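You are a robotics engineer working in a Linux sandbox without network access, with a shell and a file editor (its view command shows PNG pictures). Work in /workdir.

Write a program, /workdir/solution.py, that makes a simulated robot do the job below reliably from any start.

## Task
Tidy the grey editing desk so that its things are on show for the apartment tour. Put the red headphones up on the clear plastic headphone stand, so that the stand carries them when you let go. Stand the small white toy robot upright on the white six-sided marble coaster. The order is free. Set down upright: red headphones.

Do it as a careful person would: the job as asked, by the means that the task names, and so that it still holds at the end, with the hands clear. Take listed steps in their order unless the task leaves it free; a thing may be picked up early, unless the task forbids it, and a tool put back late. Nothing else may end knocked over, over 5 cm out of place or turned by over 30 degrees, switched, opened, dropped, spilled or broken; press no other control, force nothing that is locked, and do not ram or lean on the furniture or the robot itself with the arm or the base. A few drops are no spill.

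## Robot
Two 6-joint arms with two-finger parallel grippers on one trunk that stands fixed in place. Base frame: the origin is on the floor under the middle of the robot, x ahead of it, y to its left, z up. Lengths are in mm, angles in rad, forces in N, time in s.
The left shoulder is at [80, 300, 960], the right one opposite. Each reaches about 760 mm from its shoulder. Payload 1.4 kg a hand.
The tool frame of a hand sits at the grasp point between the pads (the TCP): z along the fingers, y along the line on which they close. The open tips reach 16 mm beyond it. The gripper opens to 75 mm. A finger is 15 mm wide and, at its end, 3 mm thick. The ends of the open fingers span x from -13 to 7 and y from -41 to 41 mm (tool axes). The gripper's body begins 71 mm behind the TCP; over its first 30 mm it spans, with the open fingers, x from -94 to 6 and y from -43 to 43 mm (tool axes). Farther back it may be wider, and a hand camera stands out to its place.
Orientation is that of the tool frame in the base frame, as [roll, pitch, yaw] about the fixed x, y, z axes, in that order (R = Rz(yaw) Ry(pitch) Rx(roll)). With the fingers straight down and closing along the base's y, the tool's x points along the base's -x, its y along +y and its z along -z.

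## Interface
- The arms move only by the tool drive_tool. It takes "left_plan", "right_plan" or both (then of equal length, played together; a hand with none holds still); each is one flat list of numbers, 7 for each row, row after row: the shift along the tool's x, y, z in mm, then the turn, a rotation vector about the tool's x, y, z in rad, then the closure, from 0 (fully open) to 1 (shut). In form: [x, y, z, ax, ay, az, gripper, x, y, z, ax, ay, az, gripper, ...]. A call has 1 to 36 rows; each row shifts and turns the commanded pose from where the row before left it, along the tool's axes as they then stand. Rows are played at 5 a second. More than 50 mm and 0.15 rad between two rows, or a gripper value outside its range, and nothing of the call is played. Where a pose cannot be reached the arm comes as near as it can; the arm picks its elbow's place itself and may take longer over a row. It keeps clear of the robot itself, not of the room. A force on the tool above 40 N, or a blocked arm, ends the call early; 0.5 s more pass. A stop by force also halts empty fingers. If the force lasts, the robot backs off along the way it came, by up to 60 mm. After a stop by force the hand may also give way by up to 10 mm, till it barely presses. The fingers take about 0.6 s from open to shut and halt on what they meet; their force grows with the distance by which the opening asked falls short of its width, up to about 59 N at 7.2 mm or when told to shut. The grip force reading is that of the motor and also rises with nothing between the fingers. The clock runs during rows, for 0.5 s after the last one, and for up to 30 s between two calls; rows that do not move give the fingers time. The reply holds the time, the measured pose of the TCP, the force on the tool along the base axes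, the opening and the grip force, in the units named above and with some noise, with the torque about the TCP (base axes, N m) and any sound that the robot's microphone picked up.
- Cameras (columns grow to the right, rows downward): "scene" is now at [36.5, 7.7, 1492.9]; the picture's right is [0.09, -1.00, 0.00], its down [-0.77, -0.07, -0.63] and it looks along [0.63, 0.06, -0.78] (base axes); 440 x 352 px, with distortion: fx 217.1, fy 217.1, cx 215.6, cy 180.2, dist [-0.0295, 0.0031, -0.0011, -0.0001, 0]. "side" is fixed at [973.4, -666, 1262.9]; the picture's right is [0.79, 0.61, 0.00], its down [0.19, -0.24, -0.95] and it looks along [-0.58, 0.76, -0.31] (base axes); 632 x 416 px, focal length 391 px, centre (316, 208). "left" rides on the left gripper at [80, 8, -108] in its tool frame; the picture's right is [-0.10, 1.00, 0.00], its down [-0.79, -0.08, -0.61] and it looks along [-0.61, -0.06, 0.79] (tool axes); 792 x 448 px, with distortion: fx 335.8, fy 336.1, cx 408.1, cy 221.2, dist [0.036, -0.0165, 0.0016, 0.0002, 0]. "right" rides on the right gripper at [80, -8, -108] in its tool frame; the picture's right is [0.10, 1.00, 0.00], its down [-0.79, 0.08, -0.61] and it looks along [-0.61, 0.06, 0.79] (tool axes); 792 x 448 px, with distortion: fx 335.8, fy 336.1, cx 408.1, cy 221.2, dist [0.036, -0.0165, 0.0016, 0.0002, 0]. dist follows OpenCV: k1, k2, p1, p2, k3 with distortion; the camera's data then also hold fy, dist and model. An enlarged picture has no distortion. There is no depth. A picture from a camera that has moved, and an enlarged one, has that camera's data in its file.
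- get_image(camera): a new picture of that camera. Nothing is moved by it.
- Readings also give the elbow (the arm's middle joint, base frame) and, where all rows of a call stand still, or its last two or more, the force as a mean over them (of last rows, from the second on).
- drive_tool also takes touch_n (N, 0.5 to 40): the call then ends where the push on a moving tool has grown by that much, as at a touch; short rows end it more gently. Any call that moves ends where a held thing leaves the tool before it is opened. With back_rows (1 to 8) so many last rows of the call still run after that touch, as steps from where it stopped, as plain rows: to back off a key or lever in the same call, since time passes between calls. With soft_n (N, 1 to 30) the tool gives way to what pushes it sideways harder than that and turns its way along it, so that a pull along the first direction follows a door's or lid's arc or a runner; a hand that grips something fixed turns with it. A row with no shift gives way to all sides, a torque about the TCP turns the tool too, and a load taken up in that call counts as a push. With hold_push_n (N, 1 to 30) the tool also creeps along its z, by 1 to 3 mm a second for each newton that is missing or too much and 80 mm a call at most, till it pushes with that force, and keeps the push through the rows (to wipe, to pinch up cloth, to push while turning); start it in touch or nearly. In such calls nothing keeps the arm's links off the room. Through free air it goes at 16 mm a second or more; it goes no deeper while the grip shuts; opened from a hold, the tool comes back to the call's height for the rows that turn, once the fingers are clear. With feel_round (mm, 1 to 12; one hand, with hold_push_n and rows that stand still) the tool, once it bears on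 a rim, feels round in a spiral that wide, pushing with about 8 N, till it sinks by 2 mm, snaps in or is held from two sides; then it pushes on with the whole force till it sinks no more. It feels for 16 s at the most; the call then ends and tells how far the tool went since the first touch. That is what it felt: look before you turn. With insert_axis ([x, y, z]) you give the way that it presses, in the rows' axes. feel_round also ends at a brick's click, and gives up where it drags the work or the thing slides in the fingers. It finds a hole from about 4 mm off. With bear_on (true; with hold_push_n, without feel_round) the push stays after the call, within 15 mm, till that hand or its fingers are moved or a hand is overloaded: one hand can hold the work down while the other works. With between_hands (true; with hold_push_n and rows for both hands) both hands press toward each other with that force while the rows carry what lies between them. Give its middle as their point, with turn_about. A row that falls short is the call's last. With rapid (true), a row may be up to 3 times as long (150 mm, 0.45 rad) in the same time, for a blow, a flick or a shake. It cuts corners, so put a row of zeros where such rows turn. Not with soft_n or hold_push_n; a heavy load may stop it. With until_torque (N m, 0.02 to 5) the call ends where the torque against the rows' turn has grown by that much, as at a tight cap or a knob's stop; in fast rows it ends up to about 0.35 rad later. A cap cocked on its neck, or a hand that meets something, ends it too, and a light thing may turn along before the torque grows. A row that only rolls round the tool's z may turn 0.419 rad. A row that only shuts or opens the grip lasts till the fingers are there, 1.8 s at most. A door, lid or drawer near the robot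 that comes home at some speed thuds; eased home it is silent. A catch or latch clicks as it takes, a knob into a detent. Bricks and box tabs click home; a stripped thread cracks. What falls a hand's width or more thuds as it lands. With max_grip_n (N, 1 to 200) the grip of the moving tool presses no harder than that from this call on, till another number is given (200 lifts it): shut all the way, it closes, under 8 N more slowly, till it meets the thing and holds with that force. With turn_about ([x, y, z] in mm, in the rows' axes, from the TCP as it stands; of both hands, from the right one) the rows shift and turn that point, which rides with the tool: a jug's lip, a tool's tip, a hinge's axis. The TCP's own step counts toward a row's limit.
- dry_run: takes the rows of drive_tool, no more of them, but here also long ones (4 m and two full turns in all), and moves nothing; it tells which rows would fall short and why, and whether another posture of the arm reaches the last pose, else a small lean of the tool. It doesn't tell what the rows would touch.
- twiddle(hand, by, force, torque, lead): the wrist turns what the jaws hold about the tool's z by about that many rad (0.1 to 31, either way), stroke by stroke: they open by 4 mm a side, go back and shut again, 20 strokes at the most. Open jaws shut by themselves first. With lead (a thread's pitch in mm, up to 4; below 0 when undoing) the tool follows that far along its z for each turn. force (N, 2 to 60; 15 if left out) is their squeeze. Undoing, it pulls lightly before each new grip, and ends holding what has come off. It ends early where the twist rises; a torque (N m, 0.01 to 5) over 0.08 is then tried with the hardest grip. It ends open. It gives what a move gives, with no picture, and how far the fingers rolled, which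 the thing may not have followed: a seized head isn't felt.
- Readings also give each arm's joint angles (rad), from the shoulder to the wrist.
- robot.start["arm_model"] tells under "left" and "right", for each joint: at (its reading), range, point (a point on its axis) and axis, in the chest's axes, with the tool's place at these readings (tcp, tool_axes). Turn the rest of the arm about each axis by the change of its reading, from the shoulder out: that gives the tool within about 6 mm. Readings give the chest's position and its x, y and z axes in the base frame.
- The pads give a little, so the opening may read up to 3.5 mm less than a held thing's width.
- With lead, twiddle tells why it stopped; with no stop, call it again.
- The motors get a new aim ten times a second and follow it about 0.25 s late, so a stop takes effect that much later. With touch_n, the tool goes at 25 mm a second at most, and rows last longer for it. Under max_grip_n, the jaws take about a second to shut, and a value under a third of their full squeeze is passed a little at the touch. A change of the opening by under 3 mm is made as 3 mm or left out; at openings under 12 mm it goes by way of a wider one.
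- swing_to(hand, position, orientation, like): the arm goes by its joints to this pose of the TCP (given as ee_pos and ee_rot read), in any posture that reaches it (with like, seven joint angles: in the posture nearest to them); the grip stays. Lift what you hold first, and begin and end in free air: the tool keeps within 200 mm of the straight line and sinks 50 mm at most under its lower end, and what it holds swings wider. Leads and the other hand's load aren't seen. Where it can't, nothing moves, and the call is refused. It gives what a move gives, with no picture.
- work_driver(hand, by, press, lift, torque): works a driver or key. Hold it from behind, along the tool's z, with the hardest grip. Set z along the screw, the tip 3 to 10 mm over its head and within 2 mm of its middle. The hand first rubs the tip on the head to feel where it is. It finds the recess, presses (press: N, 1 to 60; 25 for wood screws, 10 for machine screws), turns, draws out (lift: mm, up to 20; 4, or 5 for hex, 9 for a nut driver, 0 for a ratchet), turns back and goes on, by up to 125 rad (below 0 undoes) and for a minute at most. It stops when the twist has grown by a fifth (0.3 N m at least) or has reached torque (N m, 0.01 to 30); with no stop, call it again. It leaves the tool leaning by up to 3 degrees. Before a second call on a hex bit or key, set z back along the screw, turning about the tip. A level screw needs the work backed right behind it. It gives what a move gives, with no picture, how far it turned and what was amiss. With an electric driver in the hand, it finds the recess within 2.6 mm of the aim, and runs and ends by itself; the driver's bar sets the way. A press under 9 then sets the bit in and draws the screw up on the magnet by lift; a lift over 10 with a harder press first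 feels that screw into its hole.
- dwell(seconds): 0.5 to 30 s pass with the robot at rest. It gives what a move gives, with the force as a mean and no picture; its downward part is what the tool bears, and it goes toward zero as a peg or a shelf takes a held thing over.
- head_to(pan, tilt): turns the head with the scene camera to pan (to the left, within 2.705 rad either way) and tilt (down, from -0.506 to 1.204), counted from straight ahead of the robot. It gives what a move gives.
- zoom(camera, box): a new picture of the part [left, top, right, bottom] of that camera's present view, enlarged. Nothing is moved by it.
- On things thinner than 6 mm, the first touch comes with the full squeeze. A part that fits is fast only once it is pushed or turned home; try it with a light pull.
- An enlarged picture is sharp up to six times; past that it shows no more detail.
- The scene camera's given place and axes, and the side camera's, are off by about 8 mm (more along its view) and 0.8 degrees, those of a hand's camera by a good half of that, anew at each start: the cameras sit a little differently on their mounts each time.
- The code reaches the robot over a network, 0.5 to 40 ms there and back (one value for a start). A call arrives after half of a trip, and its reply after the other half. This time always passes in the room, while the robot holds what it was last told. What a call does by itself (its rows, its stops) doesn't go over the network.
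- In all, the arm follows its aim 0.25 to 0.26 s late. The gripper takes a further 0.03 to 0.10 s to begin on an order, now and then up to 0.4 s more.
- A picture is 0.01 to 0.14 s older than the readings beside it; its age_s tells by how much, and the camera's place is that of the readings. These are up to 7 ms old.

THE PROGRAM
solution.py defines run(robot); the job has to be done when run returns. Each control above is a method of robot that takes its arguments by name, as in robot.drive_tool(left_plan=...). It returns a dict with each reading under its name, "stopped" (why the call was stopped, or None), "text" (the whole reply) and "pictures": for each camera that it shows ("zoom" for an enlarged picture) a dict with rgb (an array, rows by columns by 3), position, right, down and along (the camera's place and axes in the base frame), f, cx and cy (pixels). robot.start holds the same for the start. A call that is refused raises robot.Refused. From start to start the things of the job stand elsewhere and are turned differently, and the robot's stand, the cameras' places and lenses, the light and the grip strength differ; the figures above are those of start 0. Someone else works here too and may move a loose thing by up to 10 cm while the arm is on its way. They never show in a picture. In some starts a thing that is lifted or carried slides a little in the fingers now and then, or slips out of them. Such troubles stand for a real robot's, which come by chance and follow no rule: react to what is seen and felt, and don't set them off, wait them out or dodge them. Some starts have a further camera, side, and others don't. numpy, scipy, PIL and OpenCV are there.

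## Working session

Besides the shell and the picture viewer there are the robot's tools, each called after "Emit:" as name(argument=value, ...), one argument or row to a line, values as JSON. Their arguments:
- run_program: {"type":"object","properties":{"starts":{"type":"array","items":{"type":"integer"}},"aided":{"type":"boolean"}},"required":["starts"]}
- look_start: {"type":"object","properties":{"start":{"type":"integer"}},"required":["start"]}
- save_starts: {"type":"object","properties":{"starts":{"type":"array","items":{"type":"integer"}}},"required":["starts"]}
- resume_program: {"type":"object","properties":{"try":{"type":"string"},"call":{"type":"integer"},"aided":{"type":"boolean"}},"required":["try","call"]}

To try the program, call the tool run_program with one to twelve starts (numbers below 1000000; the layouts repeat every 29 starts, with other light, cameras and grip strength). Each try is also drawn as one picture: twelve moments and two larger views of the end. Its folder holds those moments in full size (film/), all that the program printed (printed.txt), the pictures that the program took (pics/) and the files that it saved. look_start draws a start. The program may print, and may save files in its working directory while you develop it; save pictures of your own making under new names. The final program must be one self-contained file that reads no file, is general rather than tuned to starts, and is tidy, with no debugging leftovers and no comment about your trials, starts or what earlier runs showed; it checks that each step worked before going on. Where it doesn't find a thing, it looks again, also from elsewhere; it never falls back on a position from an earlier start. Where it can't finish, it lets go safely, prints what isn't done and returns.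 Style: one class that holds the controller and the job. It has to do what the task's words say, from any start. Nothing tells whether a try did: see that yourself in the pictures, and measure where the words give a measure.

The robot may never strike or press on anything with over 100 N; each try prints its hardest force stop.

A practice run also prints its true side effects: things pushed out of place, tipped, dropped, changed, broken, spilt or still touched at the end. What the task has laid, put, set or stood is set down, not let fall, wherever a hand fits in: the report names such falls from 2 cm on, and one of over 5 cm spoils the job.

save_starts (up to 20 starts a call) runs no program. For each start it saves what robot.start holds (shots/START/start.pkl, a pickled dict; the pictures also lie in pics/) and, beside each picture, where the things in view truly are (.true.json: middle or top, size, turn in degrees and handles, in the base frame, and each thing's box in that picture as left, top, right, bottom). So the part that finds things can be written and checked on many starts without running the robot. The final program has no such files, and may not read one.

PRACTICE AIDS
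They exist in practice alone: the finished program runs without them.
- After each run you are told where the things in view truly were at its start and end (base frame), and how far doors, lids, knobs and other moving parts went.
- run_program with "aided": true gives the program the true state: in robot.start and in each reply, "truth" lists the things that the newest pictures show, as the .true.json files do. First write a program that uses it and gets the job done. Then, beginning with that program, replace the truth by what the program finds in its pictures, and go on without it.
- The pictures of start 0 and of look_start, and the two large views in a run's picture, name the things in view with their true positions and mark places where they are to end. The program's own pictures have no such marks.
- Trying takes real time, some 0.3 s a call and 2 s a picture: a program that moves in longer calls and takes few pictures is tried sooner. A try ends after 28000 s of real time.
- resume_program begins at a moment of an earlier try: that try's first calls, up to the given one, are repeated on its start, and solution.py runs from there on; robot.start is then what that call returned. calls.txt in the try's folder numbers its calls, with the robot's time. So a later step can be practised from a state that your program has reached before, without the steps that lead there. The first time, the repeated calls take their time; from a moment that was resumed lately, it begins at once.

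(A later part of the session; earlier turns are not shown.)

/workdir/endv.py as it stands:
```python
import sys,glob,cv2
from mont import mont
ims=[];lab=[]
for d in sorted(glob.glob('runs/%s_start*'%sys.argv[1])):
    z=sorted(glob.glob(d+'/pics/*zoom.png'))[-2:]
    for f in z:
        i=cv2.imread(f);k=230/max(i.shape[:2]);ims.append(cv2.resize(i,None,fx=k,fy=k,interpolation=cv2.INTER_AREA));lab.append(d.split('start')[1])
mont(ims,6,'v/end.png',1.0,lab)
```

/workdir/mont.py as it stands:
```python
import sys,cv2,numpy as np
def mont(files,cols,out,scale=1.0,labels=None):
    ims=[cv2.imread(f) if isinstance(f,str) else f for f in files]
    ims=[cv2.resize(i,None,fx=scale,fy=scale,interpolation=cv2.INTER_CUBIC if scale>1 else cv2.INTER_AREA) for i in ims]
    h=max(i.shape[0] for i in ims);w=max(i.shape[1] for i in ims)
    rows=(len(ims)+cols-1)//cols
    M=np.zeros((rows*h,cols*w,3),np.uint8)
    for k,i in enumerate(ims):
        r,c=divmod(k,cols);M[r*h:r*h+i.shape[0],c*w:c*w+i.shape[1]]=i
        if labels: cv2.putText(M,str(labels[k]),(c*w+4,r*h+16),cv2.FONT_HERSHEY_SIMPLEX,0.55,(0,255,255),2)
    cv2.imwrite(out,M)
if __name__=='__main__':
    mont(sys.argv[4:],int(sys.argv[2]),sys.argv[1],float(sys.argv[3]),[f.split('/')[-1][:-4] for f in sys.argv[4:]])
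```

Emit:
run_program(
  starts=[601,602,603,604,605,606,607,608,609,610,611,612],
)

```text
start 601: the program ran to its end; ended at 101 s after 99 calls; force stops 0; side effects: none; picture: runs/034_start601/film.png
truly, at the start (base frame, mm): red headphones middle [460.0, -7.0, 794.0], turned 45.0 degrees; headphone stand middle [717.0, -287.0, 880.0], turned 172.0 degrees; toy robot middle [709.0, 136.0, 917.0], turned -93.0 degrees; marble coaster middle [581.0, -151.0, 765.0], turned -107.0 degrees; video cable middle [426.0, 398.0, 763.0]; power adapter middle [507.0, 313.0, 771.0], turned 125.0 degrees; wide video plug middle [308.0, 380.0, 764.0], turned -148.0 degrees; left monitor middle [392.0, 544.0, 935.0], turned -26.0 degrees; memory stick middle [244.0, 495.0, 864.0], turned -41.0 degrees; charging cable middle [616.0, 270.0, 763.0]; left monitor screen middle [383.0, 528.0, 1080.0], turned to -0.0 degrees (shut -2.0, open 18.0); left desk drawer middle [139.0, 376.0, 683.0], slid to 0.0 (shut 0.0, open 300.0); left white drawer middle [228.0, 601.0, 792.0], slid to 0.0 (shut 0.0, open 180.0); right desk drawer middle [595.0, -80.0, 683.0], slid to 0.0 (shut 0.0, open 180.0); card reader middle [228.0, 621.0, 868.0], turned -57.0 degrees; plug adapter middle [157.0, 595.0, 863.0], turned -20.0 degrees
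truly, at the end (base frame, mm): red headphones middle [716.0, -287.0, 904.0], turned 94.0 degrees; headphone stand middle [717.0, -287.0, 880.0], turned 172.0 degrees; toy robot middle [583.0, -149.0, 819.0], turned -142.0 degrees; marble coaster middle [581.0, -151.0, 765.0], turned -107.0 degrees; wide video plug middle [308.0, 380.0, 764.0], turned -148.0 degrees; memory stick middle [244.0, 495.0, 864.0], turned -41.0 degrees; left monitor screen middle [383.0, 528.0, 1080.0], turned to -0.0 degrees (shut -2.0, open 18.0); video cable middle [426.0, 398.0, 763.0]; left monitor middle [392.0, 544.0, 935.0], turned -26.0 degrees; power adapter middle [507.0, 313.0, 771.0], turned 125.0 degrees; card reader middle [228.0, 621.0, 868.0], turned -57.0 degrees; plug adapter middle [157.0, 595.0, 863.0], turned -20.0 degrees; left white drawer middle [228.0, 601.0, 792.0], slid to 0.0 (shut 0.0, open 180.0); left desk drawer middle [139.0, 376.0, 683.0], slid to 0.0 (shut 0.0, open 300.0); charging cable middle [616.0, 270.0, 763.0]; right desk drawer middle [595.0, -80.0, 683.0], slid to 0.0 (shut 0.0, open 180.0)
truly, parts that move: left monitor screen turns from -2 (shut) to 18 (open) degrees: -0 at the start, -0 to -0 on the way, -0 at the end; left desk drawer slides from 0 (shut) to 300 (open) mm: 0 at the start, 0 to 0 on the way, 0 at the end; left white drawer slides from 0 (shut) to 180 (open) mm: 0 at the start, 0 to 0 on the way, 0 at the end; right desk drawer slides from 0 (shut) to 180 (open) mm: 0 at the start, 0 to 0 on the way, 0 at the end; left monitor power button slides from 0 (shut) to 2 (open) mm: -0 at the start, -0 to -0 on the way, -0 at the end; right white drawer slides from 0 (shut) to 180 (open) mm: 0 at the start, 0 to 0 on the way, 0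 at the end; printer print button slides from 0 (shut) to 2 (open) mm: -0 at the start, -0 to -0 on the way, -0 at the end; printer power button slides from 0 (shut) to 2 (open) mm: -0 at the start, -0 to -0 on the way, -0 at the end
Done: the headphones on the stand.
Done: the toy on the coaster.

start 602: the program ran to its end; ended at 102 s after 99 calls; force stops 0; side effects: none; picture: runs/034_start602/film.png
truly, at the start (base frame, mm): red headphones middle [495.0, 28.0, 794.0], turned 45.0 degrees; headphone stand middle [742.0, -312.0, 880.0], turned -89.0 degrees; toy robot middle [745.0, 172.0, 917.0], turned -93.0 degrees; marble coaster middle [670.0, -122.0, 765.0], turned -74.0 degrees; wide video plug middle [344.0, 416.0, 764.0], turned -148.0 degrees; wide video plug middle [413.0, 432.0, 764.0], turned 144.0 degrees; video cable middle [461.0, 434.0, 763.0]; power adapter middle [543.0, 348.0, 771.0], turned 125.0 degrees; memory stick middle [279.0, 530.0, 864.0], turned -41.0 degrees; left monitor middle [427.0, 580.0, 935.0], turned -26.0 degrees; charging cable middle [651.0, 306.0, 763.0]; left desk drawer middle [175.0, 411.0, 683.0], slid to 0.0 (shut 0.0, open 300.0); left monitor screen middle [418.0, 563.0, 1080.0], turned to -0.0 degrees (shut -2.0, open 18.0); left white drawer middle [263.0, 637.0, 792.0], slid to 0.0 (shut 0.0, open 180.0); card reader middle [263.0, 656.0, 868.0], turned -57.0 degrees; plug adapter middle [193.0, 631.0, 863.0], turned -20.0 degrees
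truly, at the end (base frame, mm): red headphones middle [740.0, -311.0, 905.0], turned 82.0 degrees; headphone stand middle [742.0, -312.0, 880.0], turned -89.0 degrees; toy robot middle [672.0, -125.0, 819.0], turned -131.0 degrees; marble coaster middle [670.0, -122.0, 765.0], turned -74.0 degrees; wide video plug middle [344.0, 416.0, 764.0], turned -148.0 degrees; memory stick middle [279.0, 530.0, 864.0], turned -41.0 degrees; wide video plug middle [413.0, 432.0, 764.0], turned 144.0 degrees; left monitor screen middle [418.0, 563.0, 1080.0], turned to -0.0 degrees (shut -2.0, open 18.0); video cable middle [461.0, 434.0, 763.0]; left monitor middle [427.0, 580.0, 935.0], turned -26.0 degrees; power adapter middle [543.0, 348.0, 771.0], turned 125.0 degrees; left desk drawer middle [175.0, 411.0, 683.0], slid to 0.0 (shut 0.0, open 300.0); plug adapter middle [193.0, 631.0, 863.0], turned -20.0 degrees; card reader middle [263.0, 656.0, 868.0], turned -57.0 degrees; left white drawer middle [263.0, 637.0, 792.0], slid to 0.0 (shut 0.0, open 180.0); charging cable middle [651.0, 306.0, 763.0]
truly, parts that move: left desk drawer slides from 0 (shut) to 300 (open) mm: 0 at the start, 0 to 0 on the way, 0 at the end; left monitor screen turns from -2 (shut) to 18 (open) degrees: -0 at the start, -0 to -0 on the way, -0 at the end; left white drawer slides from 0 (shut) to 180 (open) mm: 0 at the start, 0 to 0 on the way, 0 at the end; left monitor power button slides from 0 (shut) to 2 (open) mm: -0 at the start, -0 to -0 on the way, -0 at the end; right desk drawer slides from 0 (shut) to 180 (open) mm: 0 at the start, 0 to 0 on the way, 0 at the end; printer print button slides from 0 (shut) to 2 (open) mm: -0 at the start, -0 to -0 on the way, -0 at the end;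 printer power button slides from 0 (shut) to 2 (open) mm: -0 at the start, -0 to -0 on the way, -0 at the end; right monitor screen turns from -2 (shut) to 18 (open) degrees: -0 at the start, -0.1 to -0 on the way, -0.1 at the end
Done: the headphones on the stand.
Done: the toy on the coaster.

start 603: the program ran to its end; ended at 159 s after 154 calls; force stops 0; side effects: none; picture: runs/034_start603/film.png
truly, at the start (base frame, mm): red headphones middle [460.0, 63.0, 794.0], turned 45.0 degrees; headphone stand middle [720.0, -284.0, 880.0], turned 45.0 degrees; toy robot middle [709.0, 207.0, 917.0], turned -93.0 degrees; marble coaster middle [676.0, -27.0, 765.0], turned 159.0 degrees; video cable middle [426.0, 469.0, 763.0]; wide video plug middle [308.0, 451.0, 764.0], turned -148.0 degrees; memory stick middle [244.0, 565.0, 864.0], turned -41.0 degrees; left monitor middle [392.0, 615.0, 935.0], turned -26.0 degrees; left monitor screen middle [383.0, 599.0, 1080.0], turned to -0.0 degrees (shut -2.0, open 18.0); left desk drawer middle [139.0, 447.0, 683.0], slid to 0.0 (shut 0.0, open 300.0); right monitor middle [779.0, 228.0, 935.0], turned -66.0 degrees; right desk drawer middle [595.0, -9.0, 683.0], slid to 0.0 (shut 0.0, open 180.0); right monitor screen middle [762.0, 221.0, 1080.0], turned to -0.0 degrees (shut -2.0, open 18.0); left white drawer middle [228.0, 672.0, 792.0], slid to 0.0 (shut 0.0, open 180.0); right white drawer middle [795.0, 106.0, 792.0], slid to 0.0 (shut 0.0, open 180.0)
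truly, at the end (base frame, mm): red headphones middle [712.0, -284.0, 904.0], turned 97.0 degrees; headphone stand middle [720.0, -284.0, 880.0], turned 45.0 degrees; toy robot middle [676.0, -22.0, 819.0], turned -119.0 degrees; marble coaster middle [676.0, -27.0, 765.0], turned 159.0 degrees; wide video plug middle [308.0, 451.0, 764.0], turned -148.0 degrees; memory stick middle [244.0, 565.0, 864.0], turned -41.0 degrees; left monitor screen middle [383.0, 599.0, 1080.0], turned to -0.0 degrees (shut -2.0, open 18.0); left monitor middle [392.0, 615.0, 935.0], turned -26.0 degrees; charging cable middle [616.0, 341.0, 763.0]; left desk drawer middle [139.0, 447.0, 683.0], slid to 0.0 (shut 0.0, open 300.0); left white drawer middle [228.0, 672.0, 792.0], slid to 0.0 (shut 0.0, open 180.0)
truly, parts that move: left monitor screen turns from -2 (shut) to 18 (open) degrees: -0 at the start, -0 to -0 on the way, -0 at the end; left desk drawer slides from 0 (shut) to 300 (open) mm: 0 at the start, 0 to 0 on the way, 0 at the end; right desk drawer slides from 0 (shut) to 180 (open) mm: 0 at the start, 0 to 0 on the way, 0 at the end; right monitor screen turns from -2 (shut) to 18 (open) degrees: -0 at the start, -0.1 to -0 on the way, -0.1 at the end; left white drawer slides from 0 (shut) to 180 (open) mm: 0 at the start, 0 to 0 on the way, 0 at the end; right white drawer slides from 0 (shut) to 180 (open) mm: 0 at the start, 0 to 0 on the way, 0 at the end; left monitor power button slides from 0 (shut) to 2 (open) mm: -0 at the start, -0 to -0 on the way, -0 at the end; right monitor power button slides from 0 (shut) to 2 (open) mm: -0 at the start, -0 to -0 on the way, -0 at the end
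Setback with the headphones: the headphones can't be put there with this grip.
Setback with the headphones: the headphones can't be put there with this grip.
Done: the headphones on the stand.
Done: the toy on the coaster.

start 604: the program ran to its end; ended at 264 s after 227 calls; force stops 0; side effects: none; picture: runs/034_start604/film.png
truly, at the start (base frame, mm): red headphones middle [460.0, 63.0, 794.0], turned 45.0 degrees; headphone stand middle [730.0, -194.0, 880.0], turned -11.0 degrees; toy robot middle [709.0, 207.0, 917.0], turned -93.0 degrees; marble coaster middle [668.0, -46.0, 765.0], turned -43.0 degrees; wide video plug middle [308.0, 451.0, 764.0], turned -148.0 degrees; memory stick middle [244.0, 565.0, 864.0], turned -41.0 degrees; left monitor middle [392.0, 615.0, 935.0], turned -26.0 degrees; left monitor screen middle [383.0, 599.0, 1080.0], turned to -0.0 degrees (shut -2.0, open 18.0); left desk drawer middle [139.0, 447.0, 683.0], slid to 0.0 (shut 0.0, open 300.0); right monitor middle [779.0, 228.0, 935.0], turned -66.0 degrees; right desk drawer middle [595.0, -9.0, 683.0], slid to 0.0 (shut 0.0, open 180.0); left white drawer middle [228.0, 672.0, 792.0], slid to 0.0 (shut 0.0, open 180.0); right monitor screen middle [762.0, 221.0, 1080.0], turned to -0.0 degrees (shut -2.0, open 18.0); card reader middle [228.0, 692.0, 868.0], turned -57.0 degrees; printer power button middle [829.0, -356.0, 777.0], slid to -0.0 (shut 0.0, open 2.0)
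truly, at the end (base frame, mm): red headphones middle [729.0, -193.0, 904.0], turned 77.0 degrees; headphone stand middle [730.0, -194.0, 880.0], turned -11.0 degrees; toy robot middle [662.0, -45.0, 819.0], turned -60.0 degrees; marble coaster middle [668.0, -46.0, 765.0], turned -43.0 degrees; wide video plug middle [308.0, 451.0, 764.0], turned -148.0 degrees; memory stick middle [244.0, 565.0, 864.0], turned -41.0 degrees; left monitor screen middle [383.0, 599.0, 1080.0], turned to -0.0 degrees (shut -2.0, open 18.0); left monitor middle [392.0, 615.0, 935.0], turned -26.0 degrees; charging cable middle [616.0, 341.0, 763.0]; left desk drawer middle [139.0, 447.0, 683.0], slid to 0.0 (shut 0.0, open 300.0); card reader middle [228.0, 692.0, 868.0], turned -57.0 degrees; left white drawer middle [228.0, 672.0, 792.0], slid to 0.0 (shut 0.0, open 180.0)
truly, parts that move: left monitor screen turns from -2 (shut) to 18 (open) degrees: -0 at the start, -0 to -0 on the way, -0 at the end; left desk drawer slides from 0 (shut) to 300 (open) mm: 0 at the start, 0 to 0 on the way, 0 at the end; right desk drawer slides from 0 (shut) to 180 (open) mm: 0 at the start, 0 to 0 on the way, 0 at the end; left white drawer slides from 0 (shut) to 180 (open) mm: 0 at the start, 0 to 0 on the way, 0 at the end; right monitor screen turns from -2 (shut) to 18 (open) degrees: -0 at the start, -0.1 to -0 on the way, -0.1 at the end; printer power button slides from 0 (shut) to 2 (open) mm: -0 at the start, -0 to -0 on the way, -0 at the end; left monitor power button slides from 0 (shut) to 2 (open) mm: -0 at the start, -0 to -0 on the way, -0 at the end; right white drawer slides from 0 (shut) to 180 (open) mm: 0 at the start, 0 to 0 on the way, 0 at the end
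Setback with the toy: the load slipped out of the fingers.
Setback with the toy: the load slipped out of the fingers.
Done: the headphones on the stand.
Done: the toy on the coaster.

start 605: the program ran to its end; ended at 111 s after 110 calls; force stops 0; side effects: none; picture: runs/034_start605/film.png
truly, at the start (base frame, mm): red headphones middle [460.0, -7.0, 794.0], turned 45.0 degrees; headphone stand middle [809.0, -249.0, 880.0], turned -12.0 degrees; toy robot middle [709.0, 136.0, 917.0], turned -93.0 degrees; marble coaster middle [582.0, -177.0, 765.0], turned -23.0 degrees; wide video plug middle [308.0, 380.0, 764.0], turned -148.0 degrees; left monitor middle [392.0, 544.0, 935.0], turned -26.0 degrees; charging cable middle [616.0, 270.0, 763.0]; left monitor screen middle [383.0, 528.0, 1080.0], turned to -0.0 degrees (shut -2.0, open 18.0); left desk drawer middle [139.0, 376.0, 683.0], slid to 0.0 (shut 0.0, open 300.0); left white drawer middle [228.0, 601.0, 792.0], slid to 0.0 (shut 0.0, open 180.0); right desk drawer middle [595.0, -80.0, 683.0], slid to 0.0 (shut 0.0, open 180.0); right monitor middle [779.0, 157.0, 935.0], turned -66.0 degrees; right monitor screen middle [762.0, 150.0, 1080.0], turned to -0.0 degrees (shut -2.0, open 18.0)
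truly, at the end (base frame, mm): red headphones middle [810.0, -250.0, 904.0], turned 67.0 degrees; headphone stand middle [809.0, -249.0, 880.0], turned -12.0 degrees; toy robot middle [583.0, -180.0, 819.0], turned -141.0 degrees; marble coaster middle [582.0, -177.0, 765.0], turned -23.0 degrees; wide video plug middle [308.0, 380.0, 764.0], turned -148.0 degrees; memory stick middle [244.0, 495.0, 864.0], turned -41.0 degrees; left monitor screen middle [383.0, 528.0, 1080.0], turned to -0.0 degrees (shut -2.0, open 18.0); left monitor middle [392.0, 544.0, 935.0], turned -26.0 degrees; card reader middle [228.0, 621.0, 868.0], turned -57.0 degrees; plug adapter middle [157.0, 595.0, 863.0], turned -20.0 degrees; left white drawer middle [228.0, 601.0, 792.0], slid to 0.0 (shut 0.0, open 180.0); left desk drawer middle [139.0, 376.0, 683.0], slid to 0.0 (shut 0.0, open 300.0); charging cable middle [616.0, 270.0, 763.0]; right desk drawer middle [595.0, -80.0, 683.0], slid to 0.0 (shut 0.0, open 180.0)
truly, parts that move: left monitor screen turns from -2 (shut) to 18 (open) degrees: -0 at the start, -0 to -0 on the way, -0 at the end; left desk drawer slides from 0 (shut) to 300 (open) mm: 0 at the start, 0 to 0 on the way, 0 at the end; left white drawer slides from 0 (shut) to 180 (open) mm: 0 at the start, 0 to 0 on the way, 0 at the end; right desk drawer slides from 0 (shut) to 180 (open) mm: 0 at the start, 0 to 0 on the way, 0 at the end; right monitor screen turns from -2 (shut) to 18 (open) degrees: -0 at the start, -0.1 to -0 on the way, -0.1 at the end; left monitor power button slides from 0 (shut) to 2 (open) mm: -0 at the start, -0 to -0 on the way, -0 at the end; right white drawer slides from 0 (shut) to 180 (open) mm: 0 at the start, 0 to 0 on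 the way, 0 at the end; right monitor power button slides from 0 (shut) to 2 (open) mm: -0 at the start, -0 to -0 on the way, -0 at the end
Done: the headphones on the stand.
Done: the toy on the coaster.

start 606: the program ran to its end; ended at 100 s after 98 calls; force stops 0; side effects: none; picture: runs/034_start606/film.png
truly, at the start (base frame, mm): red headphones middle [425.0, 28.0, 794.0], turned 45.0 degrees; headphone stand middle [664.0, -298.0, 880.0], turned 111.0 degrees; toy robot middle [674.0, 172.0, 917.0], turned -93.0 degrees; marble coaster middle [594.0, -147.0, 765.0], turned 35.0 degrees; wide video plug middle [273.0, 416.0, 764.0], turned -148.0 degrees; left monitor middle [356.0, 580.0, 935.0], turned -26.0 degrees; memory stick middle [208.0, 530.0, 864.0], turned -41.0 degrees; left monitor screen middle [347.0, 563.0, 1080.0], turned to -0.0 degrees (shut -2.0, open 18.0); right desk drawer middle [560.0, -45.0, 683.0], slid to 0.0 (shut 0.0, open 180.0); right monitor middle [744.0, 192.0, 935.0], turned -66.0 degrees; left desk drawer middle [104.0, 411.0, 683.0], slid to 0.0 (shut 0.0, open 300.0); right monitor screen middle [726.0, 186.0, 1080.0], turned to -0.0 degrees (shut -2.0, open 18.0); left white drawer middle [192.0, 637.0, 792.0], slid to 0.0 (shut 0.0, open 180.0); card reader middle [192.0, 656.0, 868.0], turned -57.0 degrees; plug adapter middle [122.0, 631.0, 863.0], turned -20.0 degrees; right white drawer middle [759.0, 70.0, 792.0], slid to 0.0 (shut 0.0, open 180.0)
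truly, at the end (base frame, mm): red headphones middle [663.0, -298.0, 904.0], turned 76.0 degrees; headphone stand middle [664.0, -297.0, 880.0], turned 111.0 degrees; toy robot middle [600.0, -148.0, 819.0], turned -139.0 degrees; marble coaster middle [594.0, -147.0, 765.0], turned 35.0 degrees; wide video plug middle [273.0, 416.0, 764.0], turned -148.0 degrees; left monitor screen middle [347.0, 563.0, 1080.0], turned to -0.0 degrees (shut -2.0, open 18.0); memory stick middle [208.0, 530.0, 864.0], turned -41.0 degrees; left monitor middle [356.0, 580.0, 935.0], turned -26.0 degrees; charging cable middle [580.0, 306.0, 763.0]; card reader middle [192.0, 656.0, 868.0], turned -57.0 degrees; left white drawer middle [192.0, 637.0, 792.0], slid to 0.0 (shut 0.0, open 180.0); right monitor screen middle [726.0, 186.0, 1080.0], turned to -0.1 degrees (shut -2.0, open 18.0); right desk drawer middle [560.0, -45.0, 683.0], slid to 0.0 (shut 0.0, open 180.0); right monitor middle [744.0, 192.0, 935.0], turned -66.0 degrees
truly, parts that move: left monitor screen turns from -2 (shut) to 18 (open) degrees: -0 at the start, -0 to -0 on the way, -0 at the end; right desk drawer slides from 0 (shut) to 180 (open) mm: 0 at the start, 0 to 0 on the way, 0 at the end; left desk drawer slides from 0 (shut) to 300 (open) mm: 0 at the start, 0 to 0 on the way, 0 at the end; right monitor screen turns from -2 (shut) to 18 (open) degrees: -0 at the start, -0.1 to -0 on the way, -0.1 at the end; left white drawer slides from 0 (shut) to 180 (open) mm: 0 at the start, 0 to 0 on the way, 0 at the end; right white drawer slides from 0 (shut) to 180 (open) mm: 0 at the start, 0 to 0 on the way, 0 at the end; left monitor power button slides from 0 (shut) to 2 (open) mm: -0 at the start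, -0 to -0 on the way, -0 at the end; right monitor power button slides from 0 (shut) to 2 (open) mm: -0 at the start, -0 to -0 on the way, -0 at the end
Done: the headphones on the stand.
Done: the toy on the coaster.

start 607: the program ran to its end; ended at 108 s after 101 calls; force stops 0; side effects: none; picture: runs/034_start607/film.png
truly, at the start (base frame, mm): red headphones middle [425.0, 28.0, 794.0], turned 45.0 degrees; headphone stand middle [802.0, -187.0, 880.0], turned -146.0 degrees; toy robot middle [674.0, 172.0, 917.0], turned -93.0 degrees; marble coaster middle [574.0, -153.0, 765.0], turned -19.0 degrees; wide video plug middle [273.0, 416.0, 764.0], turned -148.0 degrees; left monitor middle [356.0, 580.0, 935.0], turned -26.0 degrees; memory stick middle [208.0, 530.0, 864.0], turned -41.0 degrees; left monitor screen middle [347.0, 563.0, 1080.0], turned to -0.0 degrees (shut -2.0, open 18.0); right desk drawer middle [560.0, -45.0, 683.0], slid to 0.0 (shut 0.0, open 180.0); right monitor middle [744.0, 192.0, 935.0], turned -66.0 degrees; right monitor screen middle [726.0, 186.0, 1080.0], turned to -0.0 degrees (shut -2.0, open 18.0); left white drawer middle [192.0, 637.0, 792.0], slid to 0.0 (shut 0.0, open 180.0); card reader middle [192.0, 656.0, 868.0], turned -57.0 degrees; right white drawer middle [759.0, 70.0, 792.0], slid to 0.0 (shut 0.0, open 180.0)
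truly, at the end (base frame, mm): red headphones middle [804.0, -192.0, 906.0], turned 50.0 degrees; headphone stand middle [801.0, -189.0, 880.0], turned -146.0 degrees; toy robot middle [580.0, -154.0, 819.0], turned -141.0 degrees; marble coaster middle [574.0, -153.0, 765.0], turned -19.0 degrees; wide video plug middle [273.0, 416.0, 764.0], turned -148.0 degrees; left monitor screen middle [347.0, 563.0, 1080.0], turned to -0.0 degrees (shut -2.0, open 18.0); memory stick middle [208.0, 530.0, 864.0], turned -41.0 degrees; left monitor middle [356.0, 580.0, 935.0], turned -26.0 degrees; charging cable middle [580.0, 306.0, 763.0]; card reader middle [192.0, 656.0, 868.0], turned -57.0 degrees; left white drawer middle [192.0, 637.0, 792.0], slid to 0.0 (shut 0.0, open 180.0); right monitor screen middle [726.0, 186.0, 1080.0], turned to -0.1 degrees (shut -2.0, open 18.0); right desk drawer middle [560.0, -45.0, 683.0], slid to 0.0 (shut 0.0, open 180.0)
truly, parts that move: left monitor screen turns from -2 (shut) to 18 (open) degrees: -0 at the start, -0 to -0 on the way, -0 at the end; right desk drawer slides from 0 (shut) to 180 (open) mm: 0 at the start, 0 to 0 on the way, 0 at the end; right monitor screen turns from -2 (shut) to 18 (open) degrees: -0 at the start, -0.1 to -0 on the way, -0.1 at the end; left white drawer slides from 0 (shut) to 180 (open) mm: 0 at the start, 0 to 0 on the way, 0 at the end; right white drawer slides from 0 (shut) to 180 (open) mm: 0 at the start, 0 to 0 on the way, 0 at the end; left monitor power button slides from 0 (shut) to 2 (open) mm: -0 at the start, -0 to -0 on the way, -0 at the end; right monitor power button slides from 0 (shut) to 2 (open) mm: -0 at the start, -0 to -0 on the way, -0 at the end; printer print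 button slides from 0 (shut) to 2 (open) mm: -0 at the start, -0 to -0 on the way, -0 at the end
Done: the headphones on the stand.
Done: the toy on the coaster.

start 608: the program ran to its end; ended at 102 s after 100 calls; force stops 0; side effects: none; picture: runs/034_start608/film.png
truly, at the start (base frame, mm): red headphones middle [425.0, 28.0, 794.0], turned 45.0 degrees; headphone stand middle [804.0, -211.0, 880.0], turned -114.0 degrees; toy robot middle [674.0, 172.0, 917.0], turned -93.0 degrees; marble coaster middle [599.0, -141.0, 765.0], turned 51.0 degrees; wide video plug middle [273.0, 416.0, 764.0], turned -148.0 degrees; left monitor middle [356.0, 580.0, 935.0], turned -26.0 degrees; memory stick middle [208.0, 530.0, 864.0], turned -41.0 degrees; left monitor screen middle [347.0, 563.0, 1080.0], turned to -0.0 degrees (shut -2.0, open 18.0); right desk drawer middle [560.0, -45.0, 683.0], slid to 0.0 (shut 0.0, open 180.0); right monitor middle [744.0, 192.0, 935.0], turned -66.0 degrees; right monitor screen middle [726.0, 186.0, 1080.0], turned to -0.0 degrees (shut -2.0, open 18.0); left white drawer middle [192.0, 637.0, 792.0], slid to 0.0 (shut 0.0, open 180.0); card reader middle [192.0, 656.0, 868.0], turned -57.0 degrees; right white drawer middle [759.0, 70.0, 792.0], slid to 0.0 (shut 0.0, open 180.0)
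truly, at the end (base frame, mm): red headphones middle [803.0, -213.0, 905.0], turned 90.0 degrees; headphone stand middle [804.0, -212.0, 880.0], turned -114.0 degrees; toy robot middle [596.0, -139.0, 819.0], turned -141.0 degrees; marble coaster middle [599.0, -141.0, 765.0], turned 51.0 degrees; wide video plug middle [273.0, 416.0, 764.0], turned -148.0 degrees; left monitor screen middle [347.0, 563.0, 1080.0], turned to -0.0 degrees (shut -2.0, open 18.0); memory stick middle [208.0, 530.0, 864.0], turned -41.0 degrees; left monitor middle [356.0, 580.0, 935.0], turned -26.0 degrees; charging cable middle [580.0, 306.0, 763.0]; card reader middle [192.0, 656.0, 868.0], turned -57.0 degrees; left white drawer middle [192.0, 637.0, 792.0], slid to 0.0 (shut 0.0, open 180.0); plug adapter middle [122.0, 631.0, 863.0], turned -20.0 degrees; right monitor screen middle [726.0, 186.0, 1080.0], turned to -0.1 degrees (shut -2.0, open 18.0); right desk drawer middle [560.0, -45.0, 683.0], slid to 0.0 (shut 0.0, open 180.0); right monitor middle [744.0, 192.0, 935.0], turned -66.0 degrees
truly, parts that move: left monitor screen turns from -2 (shut) to 18 (open) degrees: -0 at the start, -0 to -0 on the way, -0 at the end; right desk drawer slides from 0 (shut) to 180 (open) mm: 0 at the start, 0 to 0 on the way, 0 at the end; right monitor screen turns from -2 (shut) to 18 (open) degrees: -0 at the start, -0.1 to -0 on the way, -0.1 at the end; left white drawer slides from 0 (shut) to 180 (open) mm: 0 at the start, 0 to 0 on the way, 0 at the end; right white drawer slides from 0 (shut) to 180 (open) mm: 0 at the start, 0 to 0 on the way, 0 at the end; left monitor power button slides from 0 (shut) to 2 (open) mm: -0 at the start, -0 to -0 on the way, -0 at the end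; right monitor power button slides from 0 (shut) to 2 (open) mm: -0 at the start, -0 to -0 on the way, -0 at the end; printer power button slides from 0 (shut) to 2 (open) mm: -0 at the start, -0 to -0 on the way, -0 at the end
Done: the headphones on the stand.
Done: the toy on the coaster.

start 609: the program ran to its end; ended at 99 s after 101 calls; force stops 0; side effects: none; picture: runs/034_start609/film.png
truly, at the start (base frame, mm): red headphones middle [425.0, 28.0, 794.0], turned 45.0 degrees; headphone stand middle [634.0, -265.0, 880.0], turned -151.0 degrees; toy robot middle [674.0, 172.0, 917.0], turned -93.0 degrees; marble coaster middle [695.0, -104.0, 765.0], turned 142.0 degrees; wide video plug middle [273.0, 416.0, 764.0], turned -148.0 degrees; left monitor middle [356.0, 580.0, 935.0], turned -26.0 degrees; memory stick middle [208.0, 530.0, 864.0], turned -41.0 degrees; left monitor screen middle [347.0, 563.0, 1080.0], turned to -0.0 degrees (shut -2.0, open 18.0); right desk drawer middle [560.0, -45.0, 683.0], slid to 0.0 (shut 0.0, open 180.0); right monitor middle [744.0, 192.0, 935.0], turned -66.0 degrees; right monitor screen middle [726.0, 186.0, 1080.0], turned to -0.0 degrees (shut -2.0, open 18.0); left white drawer middle [192.0, 637.0, 792.0], slid to 0.0 (shut 0.0, open 180.0); card reader middle [192.0, 656.0, 868.0], turned -57.0 degrees; printer power button middle [794.0, -391.0, 777.0], slid to -0.0 (shut 0.0, open 2.0); right white drawer middle [759.0, 70.0, 792.0], slid to 0.0 (shut 0.0, open 180.0)
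truly, at the end (base frame, mm): red headphones middle [634.0, -265.0, 904.0], turned 94.0 degrees; headphone stand middle [634.0, -265.0, 880.0], turned -151.0 degrees; toy robot middle [687.0, -95.0, 819.0], turned -120.0 degrees; marble coaster middle [695.0, -104.0, 765.0], turned 142.0 degrees; wide video plug middle [273.0, 416.0, 764.0], turned -148.0 degrees; memory stick middle [208.0, 530.0, 864.0], turned -41.0 degrees; left monitor screen middle [347.0, 563.0, 1080.0], turned to -0.0 degrees (shut -2.0, open 18.0); left monitor middle [356.0, 580.0, 935.0], turned -26.0 degrees; charging cable middle [580.0, 306.0, 763.0]; card reader middle [192.0, 656.0, 868.0], turned -57.0 degrees; left white drawer middle [192.0, 637.0, 792.0], slid to 0.0 (shut 0.0, open 180.0); right monitor screen middle [726.0, 186.0, 1080.0], turned to -0.1 degrees (shut -2.0, open 18.0); right desk drawer middle [560.0, -45.0, 683.0], slid to 0.0 (shut 0.0, open 180.0)
truly, parts that move: left monitor screen turns from -2 (shut) to 18 (open) degrees: -0 at the start, -0 to -0 on the way, -0 at the end; right desk drawer slides from 0 (shut) to 180 (open) mm: 0 at the start, 0 to 0 on the way, 0 at the end; right monitor screen turns from -2 (shut) to 18 (open) degrees: -0 at the start, -0.1 to -0 on the way, -0.1 at the end; left white drawer slides from 0 (shut) to 180 (open) mm: 0 at the start, 0 to 0 on the way, 0 at the end; printer power button slides from 0 (shut) to 2 (open) mm: -0 at the start, -0 to -0 on the way, -0 at the end; right white drawer slides from 0 (shut) to 180 (open) mm: 0 at the start, 0 to 0 on the way, 0 at the end; left monitor power button slides from 0 (shut) to 2 (open) mm: -0 at the start, -0 to -0 on the way, -0 at the end; right monitor power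 button slides from 0 (shut) to 2 (open) mm: -0 at the start, -0 to -0 on the way, -0 at the end
Done: the headphones on the stand.
Done: the toy on the coaster.

start 610: the program ran to its end; ended at 106 s after 101 calls; force stops 0; side effects: none; picture: runs/034_start610/film.png
truly, at the start (base frame, mm): red headphones middle [460.0, 63.0, 794.0], turned 45.0 degrees; headphone stand middle [660.0, -215.0, 880.0], turned -68.0 degrees; toy robot middle [709.0, 207.0, 917.0], turned -93.0 degrees; marble coaster middle [566.0, -80.0, 765.0], turned 61.0 degrees; wide video plug middle [308.0, 451.0, 764.0], turned -148.0 degrees; memory stick middle [244.0, 565.0, 864.0], turned -41.0 degrees; left monitor middle [392.0, 615.0, 935.0], turned -26.0 degrees; left monitor screen middle [383.0, 599.0, 1080.0], turned to -0.0 degrees (shut -2.0, open 18.0); left desk drawer middle [139.0, 447.0, 683.0], slid to 0.0 (shut 0.0, open 300.0); right monitor middle [779.0, 228.0, 935.0], turned -66.0 degrees; right desk drawer middle [595.0, -9.0, 683.0], slid to 0.0 (shut 0.0, open 180.0); left white drawer middle [228.0, 672.0, 792.0], slid to 0.0 (shut 0.0, open 180.0); right monitor screen middle [762.0, 221.0, 1080.0], turned to -0.0 degrees (shut -2.0, open 18.0); card reader middle [228.0, 692.0, 868.0], turned -57.0 degrees; printer print button middle [805.0, -380.0, 777.0], slid to -0.0 (shut 0.0, open 2.0); printer power button middle [829.0, -356.0, 777.0], slid to -0.0 (shut 0.0, open 2.0)
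truly, at the end (base frame, mm): red headphones middle [662.0, -213.0, 905.0], turned 87.0 degrees; headphone stand middle [660.0, -215.0, 880.0], turned -68.0 degrees; toy robot middle [573.0, -78.0, 819.0], turned -131.0 degrees; marble coaster middle [566.0, -80.0, 765.0], turned 61.0 degrees; wide video plug middle [308.0, 451.0, 764.0], turned -148.0 degrees; video cable middle [426.0, 469.0, 763.0]; memory stick middle [244.0, 565.0, 864.0], turned -41.0 degrees; left monitor screen middle [383.0, 599.0, 1080.0], turned to -0.0 degrees (shut -2.0, open 18.0); left monitor middle [392.0, 615.0, 935.0], turned -26.0 degrees; charging cable middle [616.0, 341.0, 763.0]; left desk drawer middle [139.0, 447.0, 683.0], slid to 0.0 (shut 0.0, open 300.0); card reader middle [228.0, 692.0, 868.0], turned -57.0 degrees; left white drawer middle [228.0, 672.0, 792.0], slid to 0.0 (shut 0.0, open 180.0)
truly, parts that move: left monitor screen turns from -2 (shut) to 18 (open) degrees: -0 at the start, -0 to -0 on the way, -0 at the end; left desk drawer slides from 0 (shut) to 300 (open) mm: 0 at the start, 0 to 0 on the way, 0 at the end; right desk drawer slides from 0 (shut) to 180 (open) mm: 0 at the start, 0 to 0 on the way, 0 at the end; left white drawer slides from 0 (shut) to 180 (open) mm: 0 at the start, 0 to 0 on the way, 0 at the end; right monitor screen turns from -2 (shut) to 18 (open) degrees: -0 at the start, -0.1 to -0 on the way, -0.1 at the end; printer print button slides from 0 (shut) to 2 (open) mm: -0 at the start, -0 to -0 on the way, -0 at the end; printer power button slides from 0 (shut) to 2 (open) mm: -0 at the start, -0 to -0 on the way, -0 at the end; left monitor power button slides from 0 (shut) to 2 (open) mm: -0 at the start, -0 to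 -0 on the way, -0 at the end
Done: the headphones on the stand.
Done: the toy on the coaster.

start 611: the program ran to its end; ended at 99 s after 97 calls; force stops 0; side effects: none; picture: runs/034_start611/film.png
truly, at the start (base frame, mm): red headphones middle [425.0, 28.0, 794.0], turned 45.0 degrees; headphone stand middle [751.0, -223.0, 880.0], turned -1.0 degrees; toy robot middle [674.0, 172.0, 917.0], turned -93.0 degrees; marble coaster middle [648.0, -78.0, 765.0], turned 26.0 degrees; video cable middle [390.0, 434.0, 763.0]; wide video plug middle [273.0, 416.0, 764.0], turned -148.0 degrees; left monitor power button middle [562.0, 442.0, 936.0], slid to -0.0 (shut 0.0, open 2.0); charging cable middle [580.0, 306.0, 763.0]; left monitor middle [356.0, 580.0, 935.0], turned -26.0 degrees; memory stick middle [208.0, 530.0, 864.0], turned -41.0 degrees; left monitor screen middle [347.0, 563.0, 1080.0], turned to -0.0 degrees (shut -2.0, open 18.0); right desk drawer middle [560.0, -45.0, 683.0], slid to 0.0 (shut 0.0, open 180.0); right monitor middle [744.0, 192.0, 935.0], turned -66.0 degrees; right monitor screen middle [726.0, 186.0, 1080.0], turned to -0.0 degrees (shut -2.0, open 18.0); printer print button middle [769.0, -416.0, 777.0], slid to -0.0 (shut 0.0, open 2.0); left white drawer middle [192.0, 637.0, 792.0], slid to 0.0 (shut 0.0, open 180.0)
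truly, at the end (base frame, mm): red headphones middle [750.0, -224.0, 904.0], turned 83.0 degrees; headphone stand middle [751.0, -223.0, 880.0], turned -1.0 degrees; toy robot middle [649.0, -76.0, 819.0], turned -122.0 degrees; marble coaster middle [648.0, -78.0, 765.0], turned 26.0 degrees; wide video plug middle [273.0, 416.0, 764.0], turned -148.0 degrees; left monitor screen middle [347.0, 563.0, 1080.0], turned to -0.0 degrees (shut -2.0, open 18.0); memory stick middle [208.0, 530.0, 864.0], turned -41.0 degrees; left monitor middle [356.0, 580.0, 935.0], turned -26.0 degrees; charging cable middle [580.0, 306.0, 763.0]; card reader middle [192.0, 656.0, 868.0], turned -57.0 degrees; left white drawer middle [192.0, 637.0, 792.0], slid to 0.0 (shut 0.0, open 180.0); right monitor screen middle [726.0, 186.0, 1080.0], turned to -0.1 degrees (shut -2.0, open 18.0); right desk drawer middle [560.0, -45.0, 683.0], slid to 0.0 (shut 0.0, open 180.0)
truly, parts that move: left monitor power button slides from 0 (shut) to 2 (open) mm: -0 at the start, -0 to -0 on the way, -0 at the end; left monitor screen turns from -2 (shut) to 18 (open) degrees: -0 at the start, -0 to -0 on the way, -0 at the end; right desk drawer slides from 0 (shut) to 180 (open) mm: 0 at the start, 0 to 0 on the way, 0 at the end; right monitor screen turns from -2 (shut) to 18 (open) degrees: -0 at the start, -0.1 to -0 on the way, -0.1 at the end; printer print button slides from 0 (shut) to 2 (open) mm: -0 at the start, -0 to -0 on the way, -0 at the end; left white drawer slides from 0 (shut) to 180 (open) mm: 0 at the start, 0 to 0 on the way, 0 at the end; printer power button slides from 0 (shut) to 2 (open) mm: -0 at the start, -0 to -0 on the way, -0 at the end; right white drawer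 slides from 0 (shut) to 180 (open) mm: 0 at the start, 0 to 0 on the way, 0 at the end
Done: the headphones on the stand.
Done: the toy on the coaster.

start 612: the program ran to its end; ended at 102 s after 97 calls; force stops 0; side effects: none; picture: runs/034_start612/film.png
truly, at the start (base frame, mm): red headphones middle [460.0, -7.0, 794.0], turned 45.0 degrees; headphone stand middle [793.0, -255.0, 880.0], turned 108.0 degrees; toy robot middle [709.0, 136.0, 917.0], turned -93.0 degrees; marble coaster middle [599.0, -214.0, 765.0], turned 138.0 degrees; wide video plug middle [308.0, 380.0, 764.0], turned -148.0 degrees; left monitor middle [392.0, 544.0, 935.0], turned -26.0 degrees; charging cable middle [616.0, 270.0, 763.0]; left monitor screen middle [383.0, 528.0, 1080.0], turned to -0.0 degrees (shut -2.0, open 18.0); left desk drawer middle [139.0, 376.0, 683.0], slid to 0.0 (shut 0.0, open 300.0); left white drawer middle [228.0, 601.0, 792.0], slid to 0.0 (shut 0.0, open 180.0); right desk drawer middle [595.0, -80.0, 683.0], slid to 0.0 (shut 0.0, open 180.0); card reader middle [228.0, 621.0, 868.0], turned -57.0 degrees; plug adapter middle [157.0, 595.0, 863.0], turned -20.0 degrees; right monitor middle [779.0, 157.0, 935.0], turned -66.0 degrees; right monitor screen middle [762.0, 150.0, 1080.0], turned to -0.0 degrees (shut -2.0, open 18.0)
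truly, at the end (base frame, mm): red headphones middle [794.0, -254.0, 905.0], turned 72.0 degrees; headphone stand middle [793.0, -255.0, 880.0], turned 108.0 degrees; toy robot middle [599.0, -218.0, 819.0], turned -141.0 degrees; marble coaster middle [599.0, -214.0, 765.0], turned 138.0 degrees; wide video plug middle [308.0, 380.0, 764.0], turned -148.0 degrees; memory stick middle [244.0, 495.0, 864.0], turned -41.0 degrees; left monitor screen middle [383.0, 528.0, 1080.0], turned to -0.0 degrees (shut -2.0, open 18.0); left monitor middle [392.0, 544.0, 935.0], turned -26.0 degrees; card reader middle [228.0, 621.0, 868.0], turned -57.0 degrees; left white drawer middle [228.0, 601.0, 792.0], slid to 0.0 (shut 0.0, open 180.0); left desk drawer middle [139.0, 376.0, 683.0], slid to 0.0 (shut 0.0, open 300.0); charging cable middle [616.0, 270.0, 763.0]; right desk drawer middle [595.0, -80.0, 683.0], slid to 0.0 (shut 0.0, open 180.0)
truly, parts that move: left monitor screen turns from -2 (shut) to 18 (open) degrees: -0 at the start, -0 to -0 on the way, -0 at the end; left desk drawer slides from 0 (shut) to 300 (open) mm: 0 at the start, 0 to 0 on the way, 0 at the end; left white drawer slides from 0 (shut) to 180 (open) mm: 0 at the start, 0 to 0 on the way, 0 at the end; right desk drawer slides from 0 (shut) to 180 (open) mm: 0 at the start, 0 to 0 on the way, 0 at the end; right monitor screen turns from -2 (shut) to 18 (open) degrees: -0 at the start, -0.1 to -0 on the way, -0.1 at the end; left monitor power button slides from 0 (shut) to 2 (open) mm: -0 at the start, -0 to -0 on the way, -0 at the end; right white drawer slides from 0 (shut) to 180 (open) mm: 0 at the start, 0 to 0 on the way, 0 at the end; right monitor power button slides from 0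 (shut) to 2 (open) mm: -0 at the start, -0 to -0 on the way, -0 at the end
Done: the headphones on the stand.
Done: the toy on the coaster.
```

```bash
cd /workdir && python endv.py 034
```

```text
(no output)
```

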